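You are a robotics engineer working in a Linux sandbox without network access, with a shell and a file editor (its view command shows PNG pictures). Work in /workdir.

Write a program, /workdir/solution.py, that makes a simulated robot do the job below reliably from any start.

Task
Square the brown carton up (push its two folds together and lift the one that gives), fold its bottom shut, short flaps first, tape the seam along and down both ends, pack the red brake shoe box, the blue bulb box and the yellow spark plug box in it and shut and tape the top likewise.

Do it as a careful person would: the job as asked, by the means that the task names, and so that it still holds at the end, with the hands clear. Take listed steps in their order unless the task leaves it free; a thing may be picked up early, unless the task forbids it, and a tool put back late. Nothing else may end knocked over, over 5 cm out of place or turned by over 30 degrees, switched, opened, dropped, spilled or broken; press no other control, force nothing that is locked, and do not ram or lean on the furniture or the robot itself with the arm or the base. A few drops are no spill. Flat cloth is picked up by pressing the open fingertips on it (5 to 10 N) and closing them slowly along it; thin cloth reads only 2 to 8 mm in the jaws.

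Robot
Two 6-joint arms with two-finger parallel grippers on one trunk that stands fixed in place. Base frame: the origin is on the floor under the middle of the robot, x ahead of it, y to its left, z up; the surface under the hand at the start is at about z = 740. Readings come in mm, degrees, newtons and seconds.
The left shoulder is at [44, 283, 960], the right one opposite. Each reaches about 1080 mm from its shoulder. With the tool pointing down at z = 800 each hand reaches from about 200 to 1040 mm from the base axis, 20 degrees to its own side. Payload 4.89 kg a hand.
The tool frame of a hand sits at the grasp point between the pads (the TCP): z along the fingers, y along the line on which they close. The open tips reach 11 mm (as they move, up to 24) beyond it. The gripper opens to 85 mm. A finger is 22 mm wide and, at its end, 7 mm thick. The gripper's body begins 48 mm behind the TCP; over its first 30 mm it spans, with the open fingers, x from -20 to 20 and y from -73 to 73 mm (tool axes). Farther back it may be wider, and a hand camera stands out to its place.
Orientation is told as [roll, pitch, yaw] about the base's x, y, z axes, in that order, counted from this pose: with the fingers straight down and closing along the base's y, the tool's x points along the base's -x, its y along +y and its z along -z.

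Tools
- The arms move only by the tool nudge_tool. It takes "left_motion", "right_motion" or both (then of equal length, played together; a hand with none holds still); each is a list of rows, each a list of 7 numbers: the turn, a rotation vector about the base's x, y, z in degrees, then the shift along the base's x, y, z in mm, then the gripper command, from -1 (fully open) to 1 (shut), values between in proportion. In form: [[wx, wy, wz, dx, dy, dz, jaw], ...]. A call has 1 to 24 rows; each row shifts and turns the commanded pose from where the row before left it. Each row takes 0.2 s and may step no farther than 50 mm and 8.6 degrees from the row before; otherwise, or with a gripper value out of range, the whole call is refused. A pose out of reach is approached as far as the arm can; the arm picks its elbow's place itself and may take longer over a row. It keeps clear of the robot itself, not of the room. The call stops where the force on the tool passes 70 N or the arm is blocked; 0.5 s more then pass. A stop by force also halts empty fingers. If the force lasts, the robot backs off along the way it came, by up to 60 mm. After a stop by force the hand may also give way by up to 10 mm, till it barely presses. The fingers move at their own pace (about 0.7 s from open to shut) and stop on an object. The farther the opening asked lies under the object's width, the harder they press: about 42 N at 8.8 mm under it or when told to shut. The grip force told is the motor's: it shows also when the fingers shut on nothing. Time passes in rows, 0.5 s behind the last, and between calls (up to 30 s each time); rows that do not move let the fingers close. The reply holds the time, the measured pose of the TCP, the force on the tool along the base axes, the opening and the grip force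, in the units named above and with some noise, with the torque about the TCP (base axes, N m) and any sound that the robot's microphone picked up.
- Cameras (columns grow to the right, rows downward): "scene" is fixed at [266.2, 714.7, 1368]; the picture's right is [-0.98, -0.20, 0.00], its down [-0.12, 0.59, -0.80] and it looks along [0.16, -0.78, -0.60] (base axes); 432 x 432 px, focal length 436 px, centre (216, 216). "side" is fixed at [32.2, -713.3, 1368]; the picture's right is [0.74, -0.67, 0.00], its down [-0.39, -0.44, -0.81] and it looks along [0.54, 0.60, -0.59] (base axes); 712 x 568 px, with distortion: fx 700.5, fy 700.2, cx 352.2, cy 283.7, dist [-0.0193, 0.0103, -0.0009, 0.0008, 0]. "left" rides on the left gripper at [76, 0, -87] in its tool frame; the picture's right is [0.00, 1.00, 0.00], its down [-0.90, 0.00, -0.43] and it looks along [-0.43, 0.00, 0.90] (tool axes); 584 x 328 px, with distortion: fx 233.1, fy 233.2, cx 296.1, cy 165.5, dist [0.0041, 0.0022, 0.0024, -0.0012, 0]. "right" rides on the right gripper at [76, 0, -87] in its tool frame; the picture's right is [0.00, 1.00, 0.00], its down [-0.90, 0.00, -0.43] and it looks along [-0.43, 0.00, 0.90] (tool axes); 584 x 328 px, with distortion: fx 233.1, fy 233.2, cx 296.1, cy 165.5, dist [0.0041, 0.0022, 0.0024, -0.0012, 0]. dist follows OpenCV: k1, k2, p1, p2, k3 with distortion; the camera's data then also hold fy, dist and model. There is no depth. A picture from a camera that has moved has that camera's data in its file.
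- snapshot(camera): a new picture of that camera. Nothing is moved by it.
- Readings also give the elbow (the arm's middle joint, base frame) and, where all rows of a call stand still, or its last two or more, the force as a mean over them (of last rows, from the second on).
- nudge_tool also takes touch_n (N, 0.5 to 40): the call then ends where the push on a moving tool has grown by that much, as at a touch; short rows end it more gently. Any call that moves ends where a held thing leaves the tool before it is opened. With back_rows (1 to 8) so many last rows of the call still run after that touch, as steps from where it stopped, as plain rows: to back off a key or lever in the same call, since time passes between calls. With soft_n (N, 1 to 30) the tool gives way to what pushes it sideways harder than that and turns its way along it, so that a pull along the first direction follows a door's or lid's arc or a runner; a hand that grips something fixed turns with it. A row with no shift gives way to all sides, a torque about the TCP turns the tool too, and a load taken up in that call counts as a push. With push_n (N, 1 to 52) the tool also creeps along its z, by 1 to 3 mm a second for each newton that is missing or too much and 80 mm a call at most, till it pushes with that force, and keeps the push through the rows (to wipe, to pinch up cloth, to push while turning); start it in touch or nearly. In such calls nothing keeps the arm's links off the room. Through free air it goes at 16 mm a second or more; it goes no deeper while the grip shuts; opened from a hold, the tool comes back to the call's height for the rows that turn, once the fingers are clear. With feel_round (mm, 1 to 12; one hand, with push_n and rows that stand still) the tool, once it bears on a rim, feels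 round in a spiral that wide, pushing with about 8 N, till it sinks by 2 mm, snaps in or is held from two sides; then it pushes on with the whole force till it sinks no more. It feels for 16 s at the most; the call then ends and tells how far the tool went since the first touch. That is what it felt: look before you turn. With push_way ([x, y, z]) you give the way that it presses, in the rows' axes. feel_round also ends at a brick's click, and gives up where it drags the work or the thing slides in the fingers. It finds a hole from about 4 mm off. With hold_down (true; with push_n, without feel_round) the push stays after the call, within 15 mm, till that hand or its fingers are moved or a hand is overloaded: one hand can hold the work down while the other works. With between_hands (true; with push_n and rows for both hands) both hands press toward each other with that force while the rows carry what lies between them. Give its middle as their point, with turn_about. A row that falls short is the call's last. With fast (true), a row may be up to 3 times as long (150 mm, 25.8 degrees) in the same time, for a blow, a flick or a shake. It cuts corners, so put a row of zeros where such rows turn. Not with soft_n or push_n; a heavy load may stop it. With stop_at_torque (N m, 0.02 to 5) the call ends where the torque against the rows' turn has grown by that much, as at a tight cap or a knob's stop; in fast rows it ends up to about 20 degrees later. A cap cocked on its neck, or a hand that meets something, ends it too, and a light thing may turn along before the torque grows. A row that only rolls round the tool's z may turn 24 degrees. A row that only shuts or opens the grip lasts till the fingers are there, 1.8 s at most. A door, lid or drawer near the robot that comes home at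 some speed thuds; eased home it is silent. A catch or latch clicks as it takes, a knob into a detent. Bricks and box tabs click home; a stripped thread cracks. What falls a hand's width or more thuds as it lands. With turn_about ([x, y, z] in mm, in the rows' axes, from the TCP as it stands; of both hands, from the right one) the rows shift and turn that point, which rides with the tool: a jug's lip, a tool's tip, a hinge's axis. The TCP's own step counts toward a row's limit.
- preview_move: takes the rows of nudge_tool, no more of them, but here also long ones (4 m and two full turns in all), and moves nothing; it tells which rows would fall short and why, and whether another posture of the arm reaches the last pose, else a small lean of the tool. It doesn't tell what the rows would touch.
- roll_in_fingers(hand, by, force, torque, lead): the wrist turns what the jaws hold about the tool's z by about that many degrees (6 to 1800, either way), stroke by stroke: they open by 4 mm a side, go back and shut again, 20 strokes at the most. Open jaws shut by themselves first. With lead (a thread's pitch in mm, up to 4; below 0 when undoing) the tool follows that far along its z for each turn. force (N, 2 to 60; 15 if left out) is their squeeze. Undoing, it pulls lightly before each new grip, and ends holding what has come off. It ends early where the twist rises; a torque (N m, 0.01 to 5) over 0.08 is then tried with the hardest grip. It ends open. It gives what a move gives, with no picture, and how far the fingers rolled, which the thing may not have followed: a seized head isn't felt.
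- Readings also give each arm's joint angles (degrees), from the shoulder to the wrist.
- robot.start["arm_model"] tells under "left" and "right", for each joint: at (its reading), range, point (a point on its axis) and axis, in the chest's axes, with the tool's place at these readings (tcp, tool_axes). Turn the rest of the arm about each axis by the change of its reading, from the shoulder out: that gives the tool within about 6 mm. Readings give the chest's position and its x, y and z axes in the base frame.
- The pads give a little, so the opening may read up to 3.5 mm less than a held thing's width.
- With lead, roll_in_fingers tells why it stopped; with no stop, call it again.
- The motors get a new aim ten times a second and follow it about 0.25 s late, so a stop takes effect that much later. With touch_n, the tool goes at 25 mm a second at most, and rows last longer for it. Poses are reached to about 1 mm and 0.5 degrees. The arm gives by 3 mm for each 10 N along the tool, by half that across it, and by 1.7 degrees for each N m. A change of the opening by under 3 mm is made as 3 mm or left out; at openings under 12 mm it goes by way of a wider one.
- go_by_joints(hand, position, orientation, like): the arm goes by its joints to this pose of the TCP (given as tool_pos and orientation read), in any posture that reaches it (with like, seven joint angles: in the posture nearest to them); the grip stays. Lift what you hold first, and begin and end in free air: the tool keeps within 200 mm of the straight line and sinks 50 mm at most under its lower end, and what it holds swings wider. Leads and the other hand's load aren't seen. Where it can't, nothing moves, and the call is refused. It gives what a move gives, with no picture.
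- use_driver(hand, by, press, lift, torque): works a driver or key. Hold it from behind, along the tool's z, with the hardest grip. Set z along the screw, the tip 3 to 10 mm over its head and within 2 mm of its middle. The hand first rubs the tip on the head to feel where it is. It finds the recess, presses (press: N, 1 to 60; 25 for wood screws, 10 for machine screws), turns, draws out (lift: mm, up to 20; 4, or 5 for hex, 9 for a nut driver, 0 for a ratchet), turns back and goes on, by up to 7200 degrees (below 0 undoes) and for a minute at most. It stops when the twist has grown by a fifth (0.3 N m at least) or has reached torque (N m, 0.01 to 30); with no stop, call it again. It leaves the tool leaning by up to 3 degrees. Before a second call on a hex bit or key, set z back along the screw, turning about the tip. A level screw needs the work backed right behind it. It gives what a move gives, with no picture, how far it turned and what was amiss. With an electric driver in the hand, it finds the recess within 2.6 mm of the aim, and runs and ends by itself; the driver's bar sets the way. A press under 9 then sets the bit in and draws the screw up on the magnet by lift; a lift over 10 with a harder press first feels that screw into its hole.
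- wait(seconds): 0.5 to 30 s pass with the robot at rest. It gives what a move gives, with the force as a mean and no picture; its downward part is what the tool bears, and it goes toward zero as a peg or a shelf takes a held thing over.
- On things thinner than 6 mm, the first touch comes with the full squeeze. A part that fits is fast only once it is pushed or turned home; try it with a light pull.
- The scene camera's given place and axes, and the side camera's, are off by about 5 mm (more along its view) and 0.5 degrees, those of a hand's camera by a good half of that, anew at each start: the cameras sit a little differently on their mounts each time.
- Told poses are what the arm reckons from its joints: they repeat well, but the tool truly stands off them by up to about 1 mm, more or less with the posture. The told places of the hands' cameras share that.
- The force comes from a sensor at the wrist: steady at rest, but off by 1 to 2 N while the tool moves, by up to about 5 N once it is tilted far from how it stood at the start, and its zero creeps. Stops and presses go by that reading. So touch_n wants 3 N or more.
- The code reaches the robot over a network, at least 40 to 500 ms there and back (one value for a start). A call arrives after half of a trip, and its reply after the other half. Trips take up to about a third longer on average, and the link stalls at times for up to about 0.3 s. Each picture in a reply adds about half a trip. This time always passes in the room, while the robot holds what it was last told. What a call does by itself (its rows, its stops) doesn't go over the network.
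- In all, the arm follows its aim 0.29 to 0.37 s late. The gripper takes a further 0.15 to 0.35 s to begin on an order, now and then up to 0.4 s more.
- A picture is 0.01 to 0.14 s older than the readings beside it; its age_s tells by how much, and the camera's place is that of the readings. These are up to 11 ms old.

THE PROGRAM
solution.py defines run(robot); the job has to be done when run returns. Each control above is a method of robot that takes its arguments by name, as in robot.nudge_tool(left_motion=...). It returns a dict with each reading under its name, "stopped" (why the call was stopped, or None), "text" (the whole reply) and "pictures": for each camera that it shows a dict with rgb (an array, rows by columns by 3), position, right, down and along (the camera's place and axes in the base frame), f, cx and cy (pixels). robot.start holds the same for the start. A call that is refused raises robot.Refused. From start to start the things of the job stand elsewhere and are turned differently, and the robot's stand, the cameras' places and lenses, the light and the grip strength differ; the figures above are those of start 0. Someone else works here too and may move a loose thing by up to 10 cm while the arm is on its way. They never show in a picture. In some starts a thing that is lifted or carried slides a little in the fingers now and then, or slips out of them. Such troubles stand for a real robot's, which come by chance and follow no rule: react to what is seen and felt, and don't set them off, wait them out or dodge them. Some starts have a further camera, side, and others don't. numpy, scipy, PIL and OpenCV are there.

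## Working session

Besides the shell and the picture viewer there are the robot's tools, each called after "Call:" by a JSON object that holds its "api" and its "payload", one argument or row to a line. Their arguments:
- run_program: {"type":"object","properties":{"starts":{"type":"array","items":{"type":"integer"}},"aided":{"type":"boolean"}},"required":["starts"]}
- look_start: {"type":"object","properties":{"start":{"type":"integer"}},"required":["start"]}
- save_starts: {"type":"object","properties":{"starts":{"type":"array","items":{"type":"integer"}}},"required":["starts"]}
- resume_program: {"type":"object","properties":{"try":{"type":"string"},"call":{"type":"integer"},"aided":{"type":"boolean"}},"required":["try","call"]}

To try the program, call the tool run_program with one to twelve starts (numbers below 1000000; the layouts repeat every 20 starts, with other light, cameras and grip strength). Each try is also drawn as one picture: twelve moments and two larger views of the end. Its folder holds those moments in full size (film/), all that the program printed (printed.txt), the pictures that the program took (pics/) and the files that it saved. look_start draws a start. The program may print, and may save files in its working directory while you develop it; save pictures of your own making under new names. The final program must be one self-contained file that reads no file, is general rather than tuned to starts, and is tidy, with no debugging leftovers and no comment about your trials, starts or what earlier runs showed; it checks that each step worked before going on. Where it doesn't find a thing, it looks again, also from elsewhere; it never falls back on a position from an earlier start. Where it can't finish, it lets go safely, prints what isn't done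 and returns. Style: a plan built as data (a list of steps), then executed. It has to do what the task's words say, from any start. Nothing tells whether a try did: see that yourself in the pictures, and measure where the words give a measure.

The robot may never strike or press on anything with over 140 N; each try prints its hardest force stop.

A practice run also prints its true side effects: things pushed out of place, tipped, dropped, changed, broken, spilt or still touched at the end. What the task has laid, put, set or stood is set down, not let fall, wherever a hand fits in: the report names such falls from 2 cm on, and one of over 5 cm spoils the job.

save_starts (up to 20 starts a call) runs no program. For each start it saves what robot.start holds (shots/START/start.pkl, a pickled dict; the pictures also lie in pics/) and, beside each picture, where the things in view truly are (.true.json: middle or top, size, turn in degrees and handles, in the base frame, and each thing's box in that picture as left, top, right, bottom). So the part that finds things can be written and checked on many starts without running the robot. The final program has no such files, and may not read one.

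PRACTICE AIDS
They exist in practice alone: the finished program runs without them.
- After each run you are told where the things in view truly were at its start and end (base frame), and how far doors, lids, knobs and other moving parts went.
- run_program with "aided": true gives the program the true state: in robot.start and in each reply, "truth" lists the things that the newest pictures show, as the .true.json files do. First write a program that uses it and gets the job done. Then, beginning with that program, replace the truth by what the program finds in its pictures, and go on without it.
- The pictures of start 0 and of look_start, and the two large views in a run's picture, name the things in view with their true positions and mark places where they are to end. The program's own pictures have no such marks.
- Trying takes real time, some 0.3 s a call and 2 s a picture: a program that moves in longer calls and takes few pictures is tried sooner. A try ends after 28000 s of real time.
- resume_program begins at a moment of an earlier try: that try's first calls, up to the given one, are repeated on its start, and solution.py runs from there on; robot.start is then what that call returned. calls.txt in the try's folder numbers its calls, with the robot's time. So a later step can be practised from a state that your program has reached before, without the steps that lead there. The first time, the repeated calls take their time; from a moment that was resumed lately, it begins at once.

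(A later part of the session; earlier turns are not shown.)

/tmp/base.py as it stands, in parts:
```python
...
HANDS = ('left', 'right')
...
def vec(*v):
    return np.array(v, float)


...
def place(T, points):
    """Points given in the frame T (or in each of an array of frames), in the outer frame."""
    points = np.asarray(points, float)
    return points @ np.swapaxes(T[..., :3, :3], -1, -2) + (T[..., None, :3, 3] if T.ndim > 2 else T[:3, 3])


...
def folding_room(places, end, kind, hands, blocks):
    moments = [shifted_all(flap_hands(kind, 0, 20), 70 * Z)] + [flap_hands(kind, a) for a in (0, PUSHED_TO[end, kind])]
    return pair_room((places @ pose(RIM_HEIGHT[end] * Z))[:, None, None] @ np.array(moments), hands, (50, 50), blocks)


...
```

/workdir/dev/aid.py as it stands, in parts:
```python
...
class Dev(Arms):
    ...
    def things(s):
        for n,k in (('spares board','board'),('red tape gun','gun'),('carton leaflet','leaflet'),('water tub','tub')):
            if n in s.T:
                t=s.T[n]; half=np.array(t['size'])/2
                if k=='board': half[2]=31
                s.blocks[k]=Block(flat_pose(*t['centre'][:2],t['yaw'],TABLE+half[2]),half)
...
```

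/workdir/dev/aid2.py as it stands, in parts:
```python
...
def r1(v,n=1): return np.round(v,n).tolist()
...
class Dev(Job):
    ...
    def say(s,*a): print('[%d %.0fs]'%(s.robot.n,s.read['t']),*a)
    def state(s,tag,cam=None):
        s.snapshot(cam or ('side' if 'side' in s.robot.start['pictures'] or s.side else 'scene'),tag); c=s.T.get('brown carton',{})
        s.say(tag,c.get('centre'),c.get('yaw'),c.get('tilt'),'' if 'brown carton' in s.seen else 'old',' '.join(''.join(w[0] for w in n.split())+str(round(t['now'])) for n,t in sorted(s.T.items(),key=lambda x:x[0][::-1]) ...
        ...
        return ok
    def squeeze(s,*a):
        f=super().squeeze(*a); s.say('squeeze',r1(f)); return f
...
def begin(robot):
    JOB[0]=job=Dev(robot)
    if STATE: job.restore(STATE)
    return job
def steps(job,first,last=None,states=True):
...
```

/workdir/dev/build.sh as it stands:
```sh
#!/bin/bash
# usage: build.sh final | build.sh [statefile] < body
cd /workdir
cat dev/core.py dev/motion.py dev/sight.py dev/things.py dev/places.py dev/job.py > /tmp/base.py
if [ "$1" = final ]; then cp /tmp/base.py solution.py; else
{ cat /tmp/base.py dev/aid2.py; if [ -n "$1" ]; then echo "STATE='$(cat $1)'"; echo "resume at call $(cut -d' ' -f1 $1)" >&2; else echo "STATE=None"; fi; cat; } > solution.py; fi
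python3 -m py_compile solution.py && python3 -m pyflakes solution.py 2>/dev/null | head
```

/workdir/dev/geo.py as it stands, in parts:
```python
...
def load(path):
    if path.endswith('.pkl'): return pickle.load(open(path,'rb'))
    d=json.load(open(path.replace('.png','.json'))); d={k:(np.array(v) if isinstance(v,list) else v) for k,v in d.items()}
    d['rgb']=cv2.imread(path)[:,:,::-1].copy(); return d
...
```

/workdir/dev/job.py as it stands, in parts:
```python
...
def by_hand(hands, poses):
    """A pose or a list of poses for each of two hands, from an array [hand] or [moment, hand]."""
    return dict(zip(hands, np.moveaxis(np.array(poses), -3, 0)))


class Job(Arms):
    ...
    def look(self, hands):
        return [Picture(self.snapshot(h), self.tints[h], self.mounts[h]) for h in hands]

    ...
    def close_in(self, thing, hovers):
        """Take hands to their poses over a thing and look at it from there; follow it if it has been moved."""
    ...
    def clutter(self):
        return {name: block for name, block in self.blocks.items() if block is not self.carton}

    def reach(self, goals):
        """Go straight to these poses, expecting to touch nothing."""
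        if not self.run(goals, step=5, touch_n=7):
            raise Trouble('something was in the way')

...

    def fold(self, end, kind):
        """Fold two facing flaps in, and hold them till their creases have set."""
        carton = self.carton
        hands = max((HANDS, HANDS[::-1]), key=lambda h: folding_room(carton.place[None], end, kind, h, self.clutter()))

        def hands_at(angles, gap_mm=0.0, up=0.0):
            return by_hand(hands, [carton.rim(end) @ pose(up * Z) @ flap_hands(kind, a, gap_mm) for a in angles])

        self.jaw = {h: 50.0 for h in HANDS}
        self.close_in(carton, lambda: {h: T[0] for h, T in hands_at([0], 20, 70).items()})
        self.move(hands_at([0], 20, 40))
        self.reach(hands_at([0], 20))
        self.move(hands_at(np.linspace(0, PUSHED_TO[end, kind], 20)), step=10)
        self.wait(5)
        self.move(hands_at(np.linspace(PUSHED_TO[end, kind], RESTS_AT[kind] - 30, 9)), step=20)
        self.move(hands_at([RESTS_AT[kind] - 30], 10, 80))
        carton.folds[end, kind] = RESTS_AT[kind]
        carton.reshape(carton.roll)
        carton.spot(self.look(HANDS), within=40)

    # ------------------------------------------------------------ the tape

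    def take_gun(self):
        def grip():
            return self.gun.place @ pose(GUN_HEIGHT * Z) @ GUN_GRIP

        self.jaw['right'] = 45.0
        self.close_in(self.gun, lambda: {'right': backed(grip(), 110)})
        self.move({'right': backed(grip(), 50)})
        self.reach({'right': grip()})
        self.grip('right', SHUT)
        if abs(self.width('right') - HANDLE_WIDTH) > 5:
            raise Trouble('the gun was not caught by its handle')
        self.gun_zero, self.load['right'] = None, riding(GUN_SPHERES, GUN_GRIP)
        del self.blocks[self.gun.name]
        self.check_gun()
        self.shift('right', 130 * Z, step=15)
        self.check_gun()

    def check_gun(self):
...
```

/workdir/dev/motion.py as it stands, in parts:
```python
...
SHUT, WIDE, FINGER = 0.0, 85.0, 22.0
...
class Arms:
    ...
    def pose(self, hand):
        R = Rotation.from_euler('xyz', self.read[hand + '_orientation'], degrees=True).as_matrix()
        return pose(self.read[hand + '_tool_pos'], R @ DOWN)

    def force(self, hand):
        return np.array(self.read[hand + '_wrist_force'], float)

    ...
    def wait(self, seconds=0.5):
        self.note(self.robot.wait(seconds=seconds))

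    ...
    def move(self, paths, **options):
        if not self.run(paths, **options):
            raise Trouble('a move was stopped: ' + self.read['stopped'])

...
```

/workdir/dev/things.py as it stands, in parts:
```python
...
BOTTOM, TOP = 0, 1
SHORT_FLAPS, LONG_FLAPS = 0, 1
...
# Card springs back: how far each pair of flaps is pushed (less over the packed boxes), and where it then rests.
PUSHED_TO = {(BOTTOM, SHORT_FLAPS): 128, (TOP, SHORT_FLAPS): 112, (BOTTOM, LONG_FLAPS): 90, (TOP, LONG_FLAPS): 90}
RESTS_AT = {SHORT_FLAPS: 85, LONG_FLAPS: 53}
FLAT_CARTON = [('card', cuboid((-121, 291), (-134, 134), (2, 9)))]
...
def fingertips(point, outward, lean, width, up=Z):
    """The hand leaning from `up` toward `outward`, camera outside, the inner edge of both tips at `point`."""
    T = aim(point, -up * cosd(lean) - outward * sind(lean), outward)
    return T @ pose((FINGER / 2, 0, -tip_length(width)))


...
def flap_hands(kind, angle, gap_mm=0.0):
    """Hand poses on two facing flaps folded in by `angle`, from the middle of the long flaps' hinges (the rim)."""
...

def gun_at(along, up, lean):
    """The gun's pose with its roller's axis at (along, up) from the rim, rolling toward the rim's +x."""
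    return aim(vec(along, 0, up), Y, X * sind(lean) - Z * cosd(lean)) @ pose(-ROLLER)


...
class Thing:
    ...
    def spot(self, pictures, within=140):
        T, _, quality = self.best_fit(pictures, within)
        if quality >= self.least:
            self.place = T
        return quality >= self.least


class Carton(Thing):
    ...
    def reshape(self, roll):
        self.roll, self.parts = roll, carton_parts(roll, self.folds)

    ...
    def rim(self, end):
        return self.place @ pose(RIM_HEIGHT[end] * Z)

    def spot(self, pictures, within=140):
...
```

```bash
cd /workdir; cat runs/044_start14/printed.txt | cut -c1-260 | tail -60; ls runs/044_start14 runs/044_start14/film
```

```text
[188 375s] == 6 stand it upright
[188 375s] carry (451, -203, -126) -180.0 -> (472, -239, -60) 0 -15.0
[194 386s]   fit carton (450, -200, -124) q0.74 n63230 err [-2.5, 2.6] 0.6
[197 393s] squeeze [22.0, 22.7]
[203 402s]   fit carton (473, -240, -60) q0.72 n62441 err [-2.4, -2.8] 0.6
[203 402s] carry (473, -240, -60) -180.0 -> (472, -239, -60) 90 -60.0
[207 412s]   fit carton (472, -240, -60) q0.78 n68142 err [-3.0, -2.8] 0.6
[210 418s] squeeze [26.6, 27.1]
[216 428s]   fit carton (471, -239, -59) q0.80 n69879 err [0.5, 0.2] 0.2
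[216 428s] carry (471, -239, -59) -90.0 -> (472, -239, -60) 90.0 -60.0
[221 440s]   fit carton (469, -235, -59) q0.55 n45794 err [-1.9, 4.3] -0.4
[224 446s] squeeze [25.9, 25.0]
[230 455s]   fit carton (473, -237, -61) q0.59 n49943 err [1.0, 2.5] -1.0
[230 455s] carry (473, -237, -61) 0.0 -> (450, -200, -128) 0.0 -30.0
[235 466s]   fit carton (470, -241, -61) q0.60 n51002 err [-2.2, -2.4] -0.9
[238 472s] squeeze [24.7, 23.1]
[244 482s]   fit carton (449, -197, -127) q0.58 n48362 err [-3.6, 5.0] 0.9
[245 482s] s6 [523.0, -253.0, 792.0] -128.0 90  bw92 lw88 rw88 bbf90 lbf90 rbf90 fbf90 btf1 ltf0 rtf0 ftf0
[245 482s] == 7 pack the red brake shoe box
[247 487s]   fit red box (424, 136, 115) q0.85 n9025 err [0.1, -2.1] -0.4
[252 495s] box in hand [-1.4, -0.3, 0.1] [27031.28, 0.84] w 56.0 ('true', [-1.6, 0.5, 0.4], 0)
[257 502s]   fit carton (454, -206, -128) q0.54 n62117 err [1.7, -3.5] -0.4
[260 505s]   fit carton (454, -205, -128) q0.56 n66198 err [1.9, -3.2] -0.4
[261 505s] box in hand [-0.9, 0.6, 1.6] [27057.26, 0.85] w 56.0 ('true', [-2.1, 0.1, -0.3], 0)
[266 518s]   fit red box (495, -170, 107) q0.66 n2915 err [-0.9, -0.8] 0.3
[267 518s] s7 [523.0, -253.0, 792.0] -128.0 90  bw92 lw88 rw88 bbf90 lbf90 rbf90 fbf90 btf1 ltf0 rtf0 ftf0
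[267 518s] == 8 pack the blue bulb box
[270 525s]   fit blue box (508, 167, 110) q0.84 n4976 err [0.1, -3.0] -0.6
[275 534s] box in hand [-0.2, 1.2, 2.1] [14032.12, 0.82] w 45.2 ('true', [-3.8, 0.1, -0.1], 0)
[280 541s]   fit carton (455, -203, -129) q0.61 n66326 err [2.6, -1.3] -1.5
[281 541s] box in hand [3.0, 5.9, -8.2] [15389.03, 0.75] w 45.2 ('true', [-3.1, 0.2, -0.3], 0)
[286 554s]   fit blue box (430, -263, 178) q0.80 n1980 err [1.1, -2.9] -0.3
[287 554s] s8 [523.0, -253.0, 792.0] -128.0 90  bw92 lw88 rw88 bbf90 rbf90 fbf90 btf1 ltf0 rtf0 ftf0
[287 554s] == 9 pack the yellow spark plug box
[290 561s]   fit yellow box (587, 199, 108) q0.82 n2782 err [0.4, -1.7] -0.2
[295 570s] box in hand [2.3, 1.3, -2.1] [6852.7, 0.73] w 27.9 ('true', [2.9, -0.7, -0.3], 0)
[300 577s]   fit carton (452, -202, 52) q0.66 n79978 err [-1.0, -0.4] -0.3
[301 577s] box in hand [-1.8, -0.8, -0.2] [7203.21, 0.83] w 27.9 ('true', [2.2, 0.1, 0.2], 0)
[306 590s]   fit yellow box (426, -180, 93) q0.75 n1135 err [-1.6, -1.5] 0.1
[307 590s] s9 [523.0, -253.0, 792.0] -128.0 90  bw92 lw88 rw88 bbf90 rbf90 fbf90 btf1 ltf0 rtf0 ftf0
[307 590s] == 10 fold the short top flaps
[313 603s]   fit carton (453, -203, -127) q0.75 n57645 err [0.2, -0.9] 1.2
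[321 624s]   fit carton (452, -202, 53) q0.77 n80982 err [-0.2, -0.5] 0.9
[322 624s] s10 [523.0, -254.0, 792.0] -128.0 90  bw92 lw88 rw88 bbf90 lbf90 rbf90 fbf90 btf1 ltf72 rtf72 ftf0
[322 624s] == 11 fold the long top flaps
[327 635s]   fit carton (452, -204, -128) q0.77 n64808 err [-0.1, -1.8] -0.1
[330 643s]    OFF {'left': [0.0, 0.0], 'right': [0.0, 0.0]} {'left': [50.0, 22.0, 0.0, 103.0, 139.0, 94.0, 12.0], 'right': [-2.0, 10.0, 0.0, 110.0, 109.0, 82.0, -145.0]} stopped in row 10 (left hand): the force on the tool passed its limit at 82 N (the reading
[330 643s] TROUBLE a move was stopped: stopped in row 10 (left hand): the force on the tool passed its limit at 82 N (the readings are from after the stop); the commanded pose is now the measured one
[331 643s] trouble [523.0, -256.0, 792.0] -127.0 90  bw90 lw90 rw90 bbf90 lbf90 rbf90 fbf90 btf8 ltf73 rtf73 ftf8
runs/044_start14:
c193l.json
c193l.png
c194r.json
c194r.png
c202l.json
c202l.png
c203r.json
c203r.png
c206l.json
c206l.png
c207r.json
c207r.png
c215l.json
c215l.png
c216r.json
c216r.png
c220l.json
c220l.png
c221r.json
c221r.png
c229l.json
c229l.png
c230r.json
c230r.png
c234l.json
c234l.png
c235r.json
c235r.png
c243l.json
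c243l.png
c244r.json
c244r.png
c247l.json
c247l.png
c252l.json
c252l.png
c256l.json
c256l.png
c257r.json
c257r.png
c259l.json
c259l.png
c260r.json
c260r.png
c261l.json
c261l.png
c266l.json
c266l.png
c270l.json
c270l.png
c275l.json
c275l.png
c279l.json
c279l.png
c280r.json
c280r.png
c281l.json
c281l.png
c286l.json
c286l.png
c290l.json
c290l.png
c295l.json
c295l.png
c299l.json
c299l.png
c300r.json
c300r.png
c301l.json
c301l.png
c306l.json
c306l.png
c312l.json
c312l.png
c313r.json
c313r.png
c320l.json
c320l.png
c321r.json
c321r.png
c326l.json
c326l.png
c327r.json
c327r.png
calls.txt
film
film.png
pics
printed.txt
s10.json
s10.png
s6.json
s6.png
s7.json
s7.png
s8.json
s8.png
s9.json
s9.png
solution.py
state10.txt
state11.txt
state7.txt
state8.txt
state9.txt
trouble.json
trouble.png

runs/044_start14/film:
00_217s.png
01_246s.png
02_275s.png
03_290s.png
04_322s.png
05_358s.png
06_401s.png
07_446s.png
08_495s.png
09_525s.png
10_585s.png
11_644s.png
```

```bash
cd /workdir; cat dev/crop.py; python3 dev/mont.py /tmp/m.png 2 1168 runs/044_start14/c312l.png runs/044_start14/c313r.png runs/044_start14/c320l.png runs/044_start14/c321r.png runs/044_start14/c306l.png runs/044_start14/c326l.png; cat dev/mont.py; python3 -c "
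import json
for t in json.load(open('runs/044_start14/s10.json'))['truth']: print(t)
"
```

```text
import sys,cv2,os,numpy as np
if os.path.exists('/tmp/m.png'): os.remove('/tmp/m.png')
d=sys.argv[1]; x0,y0,x1,y1=map(int,sys.argv[2:6]); k=float(sys.argv[6]); cols=int(sys.argv[7]); ims=[]
for n in sys.argv[8:]:
    i=cv2.imread(f'runs/{d}/{n}.png')
    if i is None: continue
    i=cv2.resize(i[y0:y1,x0:x1],None,fx=k,fy=k,interpolation=cv2.INTER_CUBIC); cv2.putText(i,n,(3,14),0,0.5,(0,255,255),1); ims.append(i)
H=max(i.shape[0] for i in ims); W=max(i.shape[1] for i in ims)
ims=[np.pad(i,((0,H-i.shape[0]),(0,W-i.shape[1]),(0,0))) for i in ims]
while len(ims)%cols: ims.append(0*ims[0])
cv2.imwrite('/tmp/m.png',np.vstack([np.hstack(ims[r:r+cols]) for r in range(0,len(ims),cols)]))
import sys,cv2,numpy as np
def mont(files,cols,out,w=None,labels=None):
    ims=[cv2.imread(f) for f in files]
    if w: ims=[cv2.resize(i,(w,int(i.shape[0]*w/i.shape[1])),interpolation=cv2.INTER_AREA if w<i.shape[1] else cv2.INTER_CUBIC) for i in ims]
    H=max(i.shape[0] for i in ims);W=max(i.shape[1] for i in ims)
    rows=(len(ims)+cols-1)//cols
    M=np.zeros((rows*H,cols*W,3),np.uint8)
    for k,i in enumerate(ims):
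        r,c=divmod(k,cols); M[r*H:r*H+i.shape[0],c*W:c*W+i.shape[1]]=i
        cv2.putText(M,(labels[k] if labels else files[k][-24:]),(c*W+3,r*H+14),0,0.45,(0,255,255),1)
    cv2.imwrite(out,M)
if __name__=='__main__':
    mont(sys.argv[4:],int(sys.argv[2]),sys.argv[1],int(sys.argv[3]) or None)
{'name': 'brown carton', 'centre': [523.0, -254.0, 792.0], 'size': [240.0, 101.0, 4.0], 'yaw': -128.0, 'tilt': 90, 'foot_top_z': [742.0, 843.0]}
{'name': 'red brake shoe box', 'centre': [496.0, -169.0, 765.0], 'size': [115.0, 56.0, 36.0], 'yaw': 107.0, 'tilt': 0, 'foot_top_z': [747.0, 783.0]}
{'name': 'blue bulb box', 'centre': [429.0, -260.0, 769.0], 'size': [78.0, 46.0, 44.0], 'yaw': 178.0, 'tilt': 0, 'foot_top_z': [747.0, 791.0]}
{'name': 'yellow spark plug box', 'centre': [428.0, -178.0, 761.0], 'size': [90.0, 28.0, 27.0], 'yaw': 93.0, 'tilt': 0, 'foot_top_z': [747.0, 774.0]}
{'name': 'brown carton left top flap', 'centre': [504.0, -140.0, 852.0], 'handles': [[484.0, -166.0, 863.0]], 'moves': 'turns', 'axis': [0.81, -0.59, 0.0], 'pivot': [528.0, -106.0, 839.0], 'now': 72.3, 'shut_open': [90.0, 0.0]}
{'name': 'brown carton right top flap', 'centre': [402.0, -265.0, 852.0], 'handles': [[421.0, -238.0, 863.0]], 'moves': 'turns', 'axis': [-0.81, 0.59, 0.0], 'pivot': [378.0, -298.0, 839.0], 'now': 72.2, 'shut_open': [90.0, 0.0]}
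{'name': 'brown carton front top flap', 'centre': [523.0, -254.0, 886.0], 'handles': [[523.0, -254.0, 921.0]], 'moves': 'turns', 'axis': [-0.62, -0.79, 0.0], 'pivot': [523.0, -254.0, 843.0], 'now': 0.1, 'shut_open': [90.0, 0.0]}
{'name': 'brown carton back top flap', 'centre': [383.0, -151.0, 886.0], 'handles': [[384.0, -152.0, 921.0]], 'moves': 'turns', 'axis': [0.62, 0.79, 0.0], 'pivot': [383.0, -151.0, 843.0], 'now': 1.1, 'shut_open': [90.0, 0.0]}
{'name': 'brown carton left wall', 'centre': [528.0, -106.0, 792.0], 'moves': 'turns', 'axis': [0.0, 0.0, -1.0], 'pivot': [458.0, -58.0, 792.0], 'now': 88.0, 'shut_open': [90.0, 0.0]}
{'name': 'brown carton right wall', 'centre': [377.0, -298.0, 792.0], 'moves': 'turns', 'axis': [0.0, 0.0, -1.0], 'pivot': [447.0, -347.0, 792.0], 'now': 88.0, 'shut_open': [90.0, 0.0]}
{'name': 'brown carton back wall', 'centre': [383.0, -151.0, 792.0], 'moves': 'turns', 'axis': [0.0, 0.0, -1.0], 'pivot': [310.0, -247.0, 792.0], 'now': 92.0, 'shut_open': [90.0, 0.0]}
{'name': 'brown carton left bottom flap', 'centre': [502.0, -141.0, 745.0], 'handles': [[460.0, -153.0, 745.0]], 'moves': 'turns', 'axis': [-0.81, 0.59, 0.0], 'pivot': [528.0, -106.0, 746.0], 'now': 89.8, 'shut_open': [90.0, 0.0]}
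{'name': 'brown carton right bottom flap', 'centre': [403.0, -263.0, 745.0], 'handles': [[446.0, -251.0, 745.0]], 'moves': 'turns', 'axis': [0.81, -0.59, 0.0], 'pivot': [378.0, -298.0, 746.0], 'now': 89.8, 'shut_open': [90.0, 0.0]}
{'name': 'brown carton front bottom flap', 'centre': [489.0, -227.0, 742.0], 'handles': [[486.0, -175.0, 742.0]], 'moves': 'turns', 'axis': [0.62, 0.79, 0.0], 'pivot': [523.0, -254.0, 742.0], 'now': 90.1, 'shut_open': [90.0, 0.0]}
{'name': 'brown carton back bottom flap', 'centre': [417.0, -178.0, 742.0], 'handles': [[420.0, -230.0, 742.0]], 'moves': 'turns', 'axis': [-0.62, -0.79, 0.0], 'pivot': [383.0, -151.0, 742.0], 'now': 90.0, 'shut_open': [90.0, 0.0]}
{'name': 'spares board', 'centre': [508.0, 170.0, 749.0], 'size': [160.0, 280.0, 18.0], 'yaw': 111.0, 'tilt': 0, 'foot_top_z': [740.0, 758.0]}
```

View /tmp/m.png

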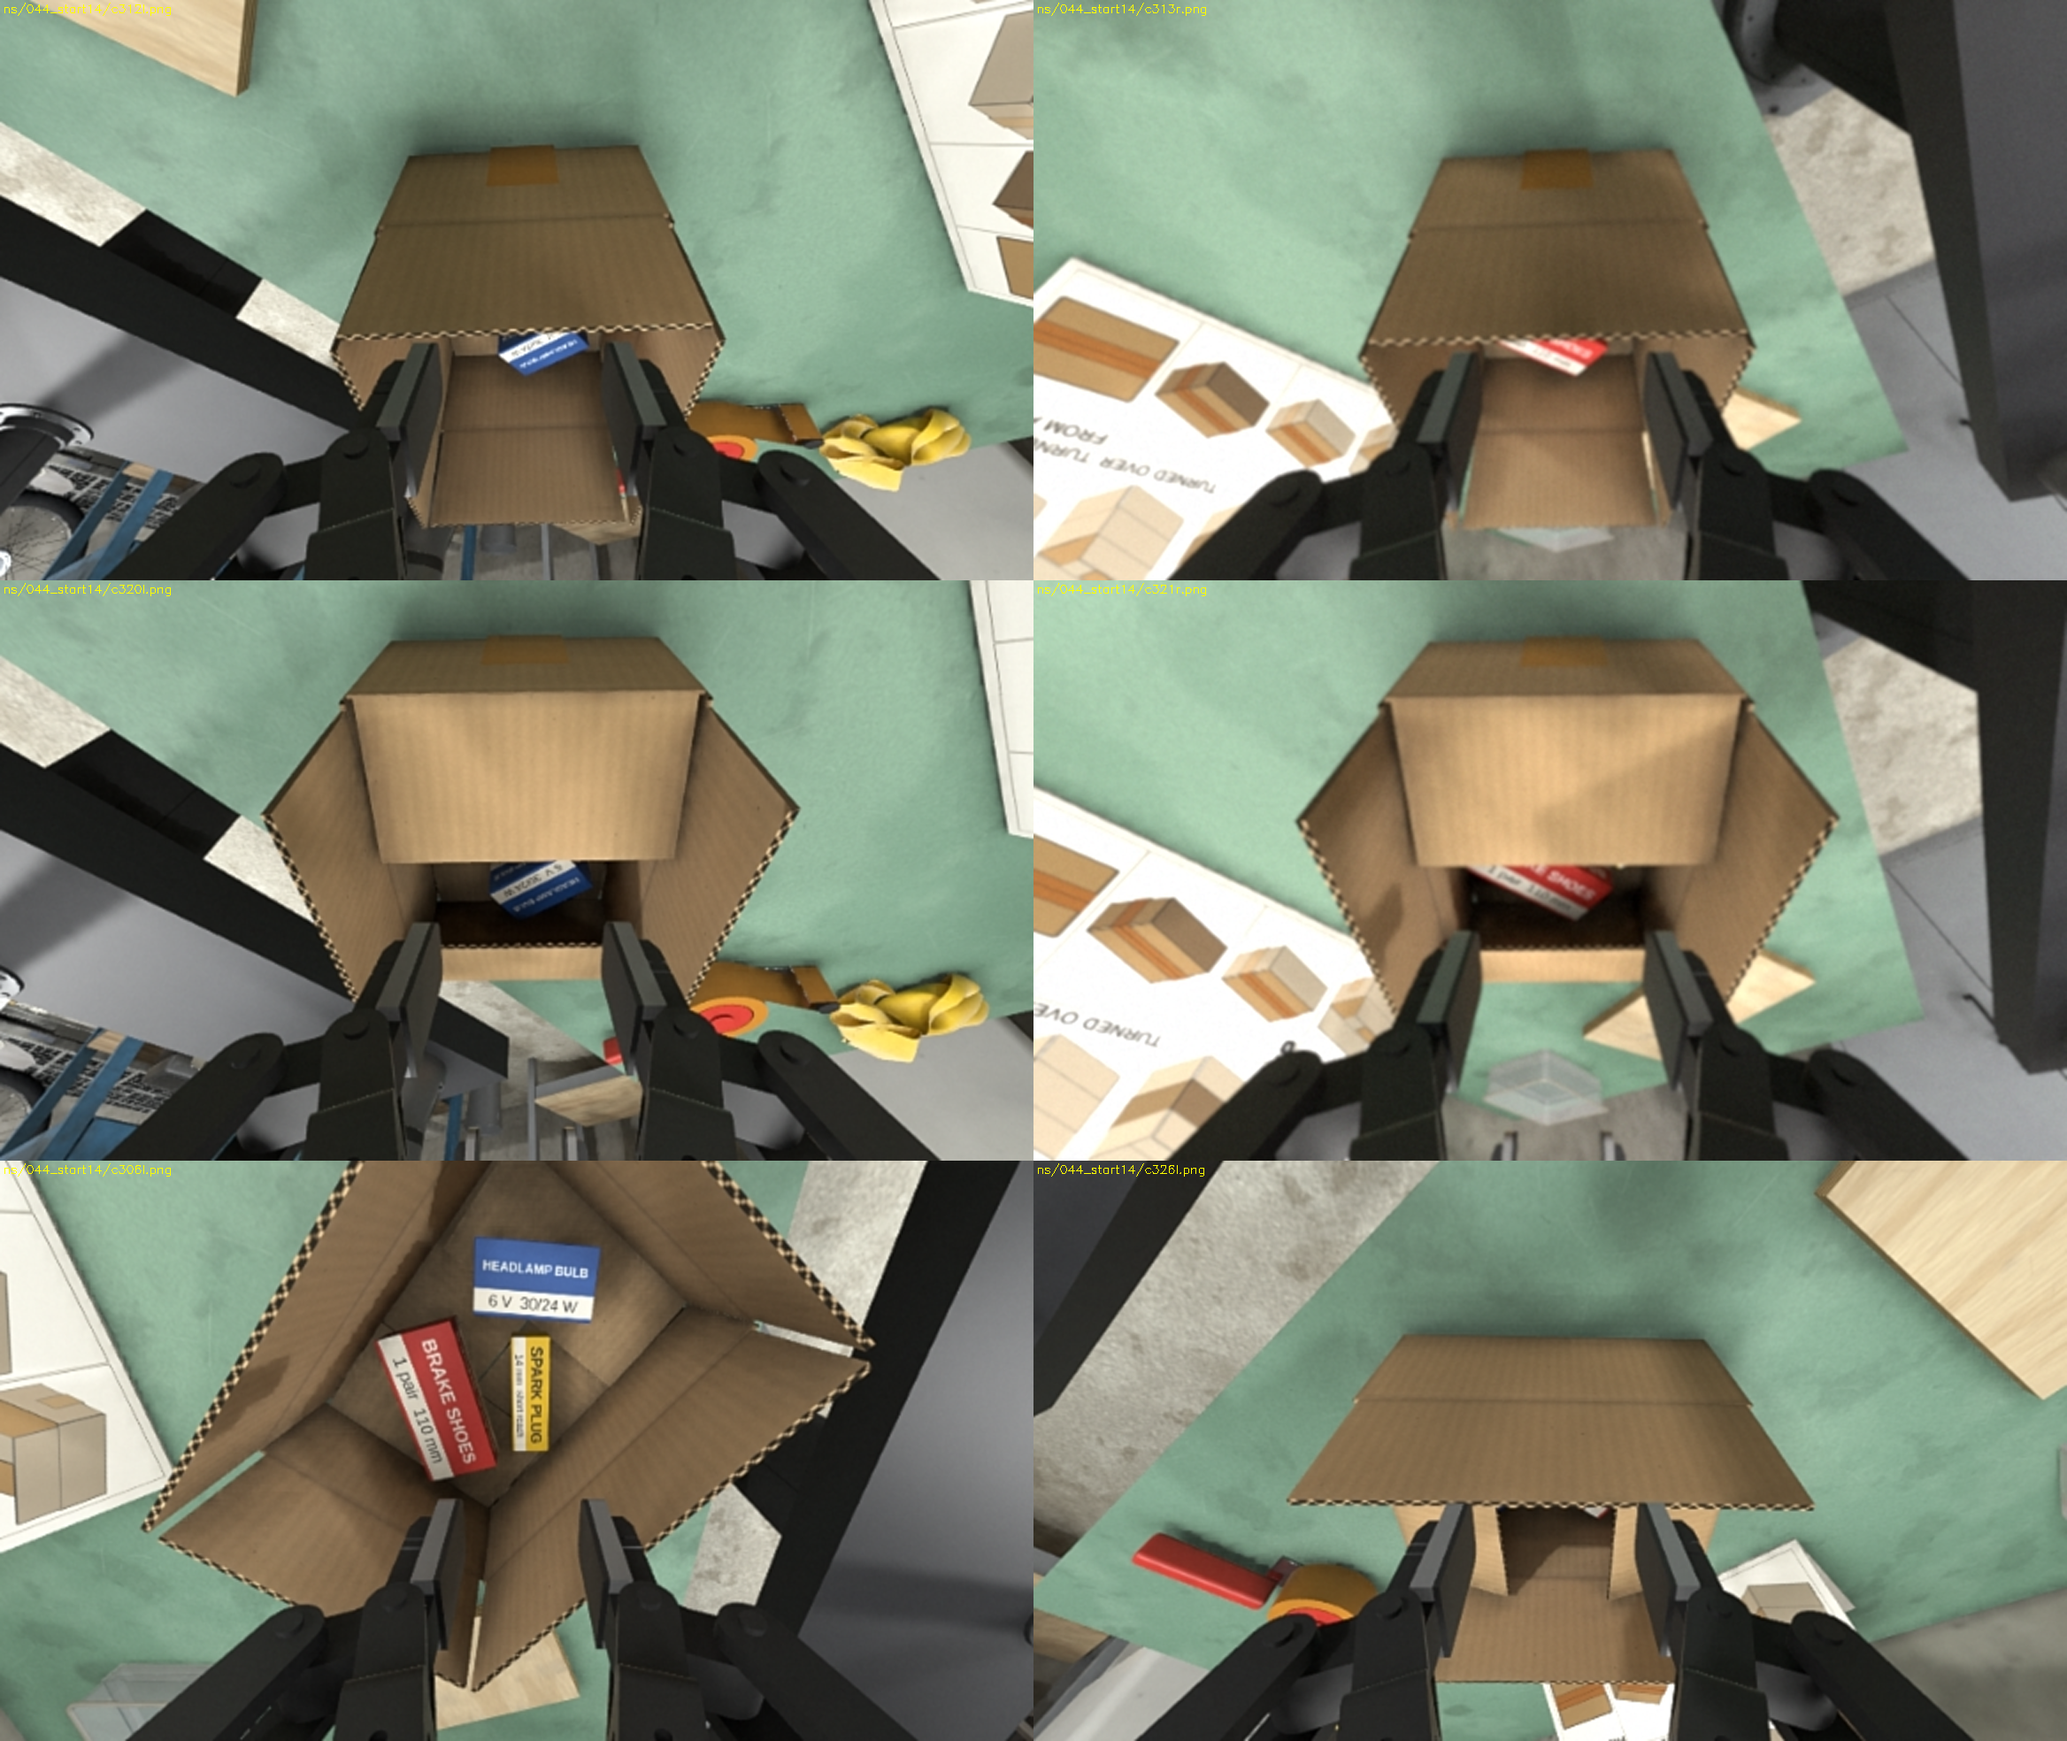

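```bash
cd /workdir
python3 - <<'E'
import re
s=open('dev/things.py').read()
s=s.replace('''PUSHED_TO = {(BOTTOM, SHORT_FLAPS): 128, (TOP, SHORT_FLAPS): 112, (BOTTOM, LONG_FLAPS): 90, (TOP, LONG_FLAPS): 90}
RESTS_AT = {SHORT_FLAPS: 85, LONG_FLAPS: 53}''','''PUSHED_TO = {(BOTTOM, SHORT_FLAPS): 133, (TOP, SHORT_FLAPS): 110, (BOTTOM, LONG_FLAPS): 90, (TOP, LONG_FLAPS): 90}
RESTS_AT = {(BOTTOM, SHORT_FLAPS): 88, (TOP, SHORT_FLAPS): 71, (BOTTOM, LONG_FLAPS): 53, (TOP, LONG_FLAPS): 53}
# From this angle on, one long flap keeps the short flaps down.
COVERING = 55''')
s=s.replace('''def gun_at(along''','''def keeping_hand(up):
    """The hand that keeps both short flaps down, a finger on each, beside the long flap on the rim's +y side."""
    return fingertips(vec(0, 22, up), Y, 6, WIDE)


def gun_at(along''')
open('dev/things.py','w').write(s)
s=open('dev/job.py').read()
a=s.index("    def fold(self"); b=s.index("    # ------------------------------------------------------------ the tape")
s=s[:a]+'''    def fold(self, end, kind):
        """Fold two facing flaps in, and hold them till their creases have set."""
        carton, rest = self.carton, RESTS_AT[end, kind]
        hands = max((HANDS, HANDS[::-1]), key=lambda h: folding_room(carton.place[None], end, kind, h, self.clutter()))
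        first, second = hands

        def hands_at(angles, gap_mm=0.0, up=0.0, which=HANDS):
            poses = by_hand(hands, [carton.rim(end) @ pose(up * Z) @ flap_hands(kind, a, gap_mm) for a in angles])
            return {h: poses[h] for h in which}

        def push(which, start, stop):
            if not start:
                self.move(hands_at([0], 20, 40, which))
                self.reach(hands_at([0], 20, 0, which))
            self.reach(hands_at(np.linspace(start, stop, 12), which=which), 20)

        self.jaw = {h: 50.0 for h in HANDS}
        self.close_in(carton, lambda: {h: T[0] for h, T in hands_at([0], 20, 70).items()})
        if (end, kind) == (TOP, LONG_FLAPS):
            # The short flaps stand proud here, and a long flap would jam against their edges.
            self.jaw[second] = WIDE
            self.move({second: [carton.rim(end) @ keeping_hand(up) for up in (125, 50)]}, step=25)
            self.reach({second: carton.rim(end) @ keeping_hand(-8)}, 12)
            push([first], 0, COVERING)
            self.move({second: carton.rim(end) @ keeping_hand(125)}, step=25)
            self.jaw[second] = 50.0
            self.move(hands_at([0], 20, 70, [second]))
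            push([second], 0, COVERING)
            push(hands, COVERING, PUSHED_TO[end, kind])
        else:
            push(hands, 0, PUSHED_TO[end, kind])
        self.wait(5)
        self.move(hands_at(np.linspace(PUSHED_TO[end, kind], rest - 30, 9)), step=20)
        self.move(hands_at([rest - 30], 10, 80))
        carton.folds[end, kind] = rest
        carton.reshape(carton.roll)
        carton.spot(self.look(HANDS), within=40)

'''+s[b:]
s=s.replace('''    def reach(self, goals):
        """Go straight to these poses, expecting to touch nothing."""
        if not self.run(goals, step=5, touch_n=7):''','''    def reach(self, goals, newtons=7.0):
        """Go through these poses, expecting to feel less than that force."""
        if not self.run(goals, step=5, touch_n=newtons):''')
open('dev/job.py','w').write(s)
s=open('dev/aid2.py').read()
s=s.replace("    def squeeze(s,*a):","""    def reach(s,goals,n=7.0):
        try: super().reach(goals,n)
        finally:
            if s.verbose and n>7: s.say('  reach F',{h:r1(s.force(h)) for h in goals},s.read['stopped']); s.state('p%d'%s.robot.n)
    def squeeze(s,*a):""")
open('dev/aid2.py','w').write(s)
E
dev/build.sh runs/044_start14/state11.txt <<'E'
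def run(robot):
    job=begin(robot); job.side=True; job.verbose=1; steps(job,11)
E
```

```text
resume at call 322
```

Call:
{"api": "resume_program", "payload": {
  "try": "044_start14",
  "call": 322,
  "aided": true
}}

```text
start 14: the program ran to its end; ended at 840 s after 118 calls; force stops 0; side effects: none; picture: runs/045_start14/film.png
truly, at the start (base frame, mm): brown carton middle [433.0, -199.0, 742.0], turned -92.0 degrees; red brake shoe box middle [424.0, 138.0, 776.0], turned 115.0 degrees; brown carton inside top [388.0, -197.0, 828.0], turned -92.0 degrees; blue bulb box middle [508.0, 170.0, 780.0], turned 111.0 degrees; yellow spark plug box middle [587.0, 201.0, 771.0], turned 108.0 degrees; spares board middle [508.0, 170.0, 749.0], turned 111.0 degrees; brown carton back top flap middle [520.0, -372.0, 752.0], turned to 0.0 degrees (shut 90.0, open 0.0); brown carton right top flap middle [515.0, -407.0, 745.0], turned to -0.0 degrees (shut 90.0, open 0.0); brown carton back wall middle [426.0, -368.0, 752.0], turned to 178.0 degrees (shut 90.0, open 0.0); brown carton right wall middle [425.0, -404.0, 745.0], turned to 2.0 degrees (shut 90.0, open 0.0); brown carton front top flap middle [526.0, -202.0, 742.0], turned to 0.0 degrees (shut 90.0, open 0.0); brown carton left top flap middle [524.0, -167.0, 749.0], turned to 0.0 degrees (shut 90.0, open 0.0); water tub middle [816.0, 250.0, 767.0], turned -90.0 degrees; brown carton left wall middle [434.0, -163.0, 749.0], turned to 2.0 degrees (shut 90.0, open 0.0); brown carton back bottom flap middle [333.0, -365.0, 752.0], turned to 0.0 degrees (shut 90.0, open 0.0); brown carton right bottom flap middle [335.0, -400.0, 745.0], turned to -0.0 degrees (shut 90.0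, open 0.0)
truly, at the end (base frame, mm): brown carton middle [524.0, -257.0, 792.0], turned -128.0 degrees; brown carton front top flap middle [490.0, -231.0, 843.0], turned to 90.3 degrees (shut 90.0, open 0.0); brown carton back top flap middle [420.0, -179.0, 843.0], turned to 90.3 degrees (shut 90.0, open 0.0); red tape gun middle [447.0, -590.0, 769.0], turned 7.0 degrees; brown carton back wall middle [386.0, -152.0, 792.0], turned to 91.1 degrees (shut 90.0, open 0.0); brown carton right top flap middle [406.0, -266.0, 839.0], turned to 90.0 degrees (shut 90.0, open 0.0); brown carton front bottom flap middle [490.0, -231.0, 742.0], turned to 90.0 degrees (shut 90.0, open 0.0); brown carton right bottom flap middle [406.0, -266.0, 745.0], turned to 89.8 degrees (shut 90.0, open 0.0); brown carton right wall middle [380.0, -300.0, 792.0], turned to 88.9 degrees (shut 90.0, open 0.0); spares board middle [508.0, 170.0, 749.0], turned 111.0 degrees; yellow duster middle [659.0, -793.0, 762.0], its own corners [[718.0, -770.0, 745.0], [765.0, -834.0, 757.0], [609.0, -735.0, 783.0], [654.0, -703.0, 741.0]], 20% lying open; carton leaflet middle [857.0, -274.0, 873.0], turned -84.0 degrees
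truly, parts that move: brown carton back top flap turns from 90 (shut) to 0 (open) degrees: 0 at the start, 0 to 90.3 on the way, 90.3 at the end; brown carton right top flap turns from 90 (shut) to 0 (open) degrees: -0 at the start, -0 to 121.9 on the way, 90 at the end; brown carton back wall turns from 90 (shut) to 0 (open) degrees: 178 at the start, 91.1 to 178 on the way, 91.1 at the end; brown carton right wall turns from 90 (shut) to 0 (open) degrees: 2 at the start, 2 to 88.9 on the way, 88.9 at the end; brown carton front top flap turns from 90 (shut) to 0 (open) degrees: 0 at the start, 0 to 90.3 on the way, 90.3 at the end; brown carton left top flap turns from 90 (shut) to 0 (open) degrees: 0 at the start, 0 to 122 on the way, 90 at the end; brown carton left wall turns from 90 (shut) to 0 (open) degrees: 2 at the start, 2 to 88.9 on the way, 88.9 at the end; brown carton back bottom flap turns from 90 (shut) to 0 (open) degrees: 0 at the start, 0 to 90.3 on the way, 90 at the end
= 11 fold the long top flaps
[327 635s]   fit carton (452, -203, -129) q0.77 n65140 err [-70.8, 50.5] -0.7
[329 642s]   reach F {'right': [-1.2, 0.2, 3.0]} None
[330 642s] p329 [523.0, -254.0, 792.0] -128.0 90  bw92 lw88 rw88 bbf90 lbf90 rbf90 fbf90 btf1 ltf94 rtf94 ftf0
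[333 652s]   reach F {'left': [0.0, 0.5, 8.4]} None
[334 652s] p333 [531.0, -261.0, 792.0] -128.0 90  bw92 lw88 rw88 bbf90 lbf90 rbf90 fbf90 btf44 ltf94 rtf94 ftf0
[339 666s]   reach F {'right': [1.8, -2.9, 4.0]} None
[340 666s] p339 [524.0, -257.0, 792.0] -128.0 90  bw91 lw89 rw89 bbf90 rbf90 fbf90 btf51 ltf88 rtf88 ftf52
[341 670s]   reach F {'left': [-1.1, 2.6, 12.2], 'right': [-2.3, -0.5, 11.2]} None
[342 670s] p341 [524.0, -257.0, 792.0] -128.0 90  bw91 rw89 bbf90 rbf90 fbf90 btf90 ltf90 rtf90 ftf90
[347 680s]   fit carton (455, -206, -129) q0.87 n60510 err [-69.5, 50.9] -0.7
[348 680s] s11 [524.0, -257.0, 792.0] -128.0 90  bw91 lw89 rw89 bbf90 rbf90 fbf90 btf52 ltf88 rtf88 ftf52
[348 680s] == 12 tape the top
[351 686s]   fit carton (455, -202, 52) q0.89 n55919 err [-69.1, 55.1] 0.4
[358 700s] held [-0.8, -0.5, -4.5]
[359 700s] h358 [524.0, -257.0, 792.0] -128.0 90  bw91 rw89 bbf90 rbf90 fbf90 btf90 ltf90 rtf90 ftf90
[363 704s]   fit carton (457, -206, 52) q0.91 n129509 err [-67.3, 50.8] -0.4
[365 710s]   fit tape gun (351, -621, 8) q0.81 n10504 err [-0.6, 0.8] -0.3
[369 717s] gun in hand [0.0, 0.0] [3.93, 2.0] true [0.0, -1.7, 1.4] w 22.0
[371 721s] gun in hand [-3.8, 0.0] [3.93, 2.0] true [-3.3, -2.5, 1.2] w 22.0
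[375 730s] gun in hand [-4.2, 2.0] [3.93, 2.0] true [-3.6, -3.7, 1.2] w 22.0
[389 752s] rolled [-129.0, -0.0, -39.0] [-128.0, -1.0, -4.0] 4
[390 752s] r389 [524.0, -258.0, 792.0] -128.0 90  bw91 lw89 rw89 bbf90 rbf90 fbf90 btf90 ltf90 rtf90 ftf90
[411 789s] rolled [-99.0, -1.0, 16.0] [120.0, 1.0, 16.0] 11
[412 789s] r411 [524.0, -258.0, 792.0] -128.0 90  bw91 lw89 rw89 bbf90 rbf90 fbf90 btf90 ltf90 rtf90 ftf90
[415 798s] held [0.5, 0.8, -5.6]
[416 798s] h415 [524.0, -258.0, 792.0] -128.0 90  bw91 lw89 rw89 bbf90 rbf90 fbf90 btf90 ltf90 rtf90 ftf90
[427 817s] rolled [138.0, 1.0, -25.0] [138.0, 1.0, -59.0] 4
[428 817s] r427 [524.0, -257.0, 792.0] -128.0 90  bw91 lw89 rw89 bbf90 rbf90 fbf90 btf90 ltf90 rtf90 ftf90
[429 822s] heard snap
[434 830s] gun in hand [-7.0, -2.0] [3.93, 2.0] true [-6.6, -5.3, 0.6] w 22.0
[439 839s]   fit tape gun (357, -619, 7) q0.81 n9826 err [0.5, 0.6] 0.4
[440 839s] s12 [524.0, -257.0, 792.0] -128.0 90  bw91 rw89 bbf90 rbf90 fbf90 btf90 rtf90 ftf90
```

```bash
cd /workdir; python3 dev/crop.py 045_start14 180 130 560 430 1.3 4 p329 p333 p339 p341 h358 r389 r411 r427 s12
```

```text
(no output)
```

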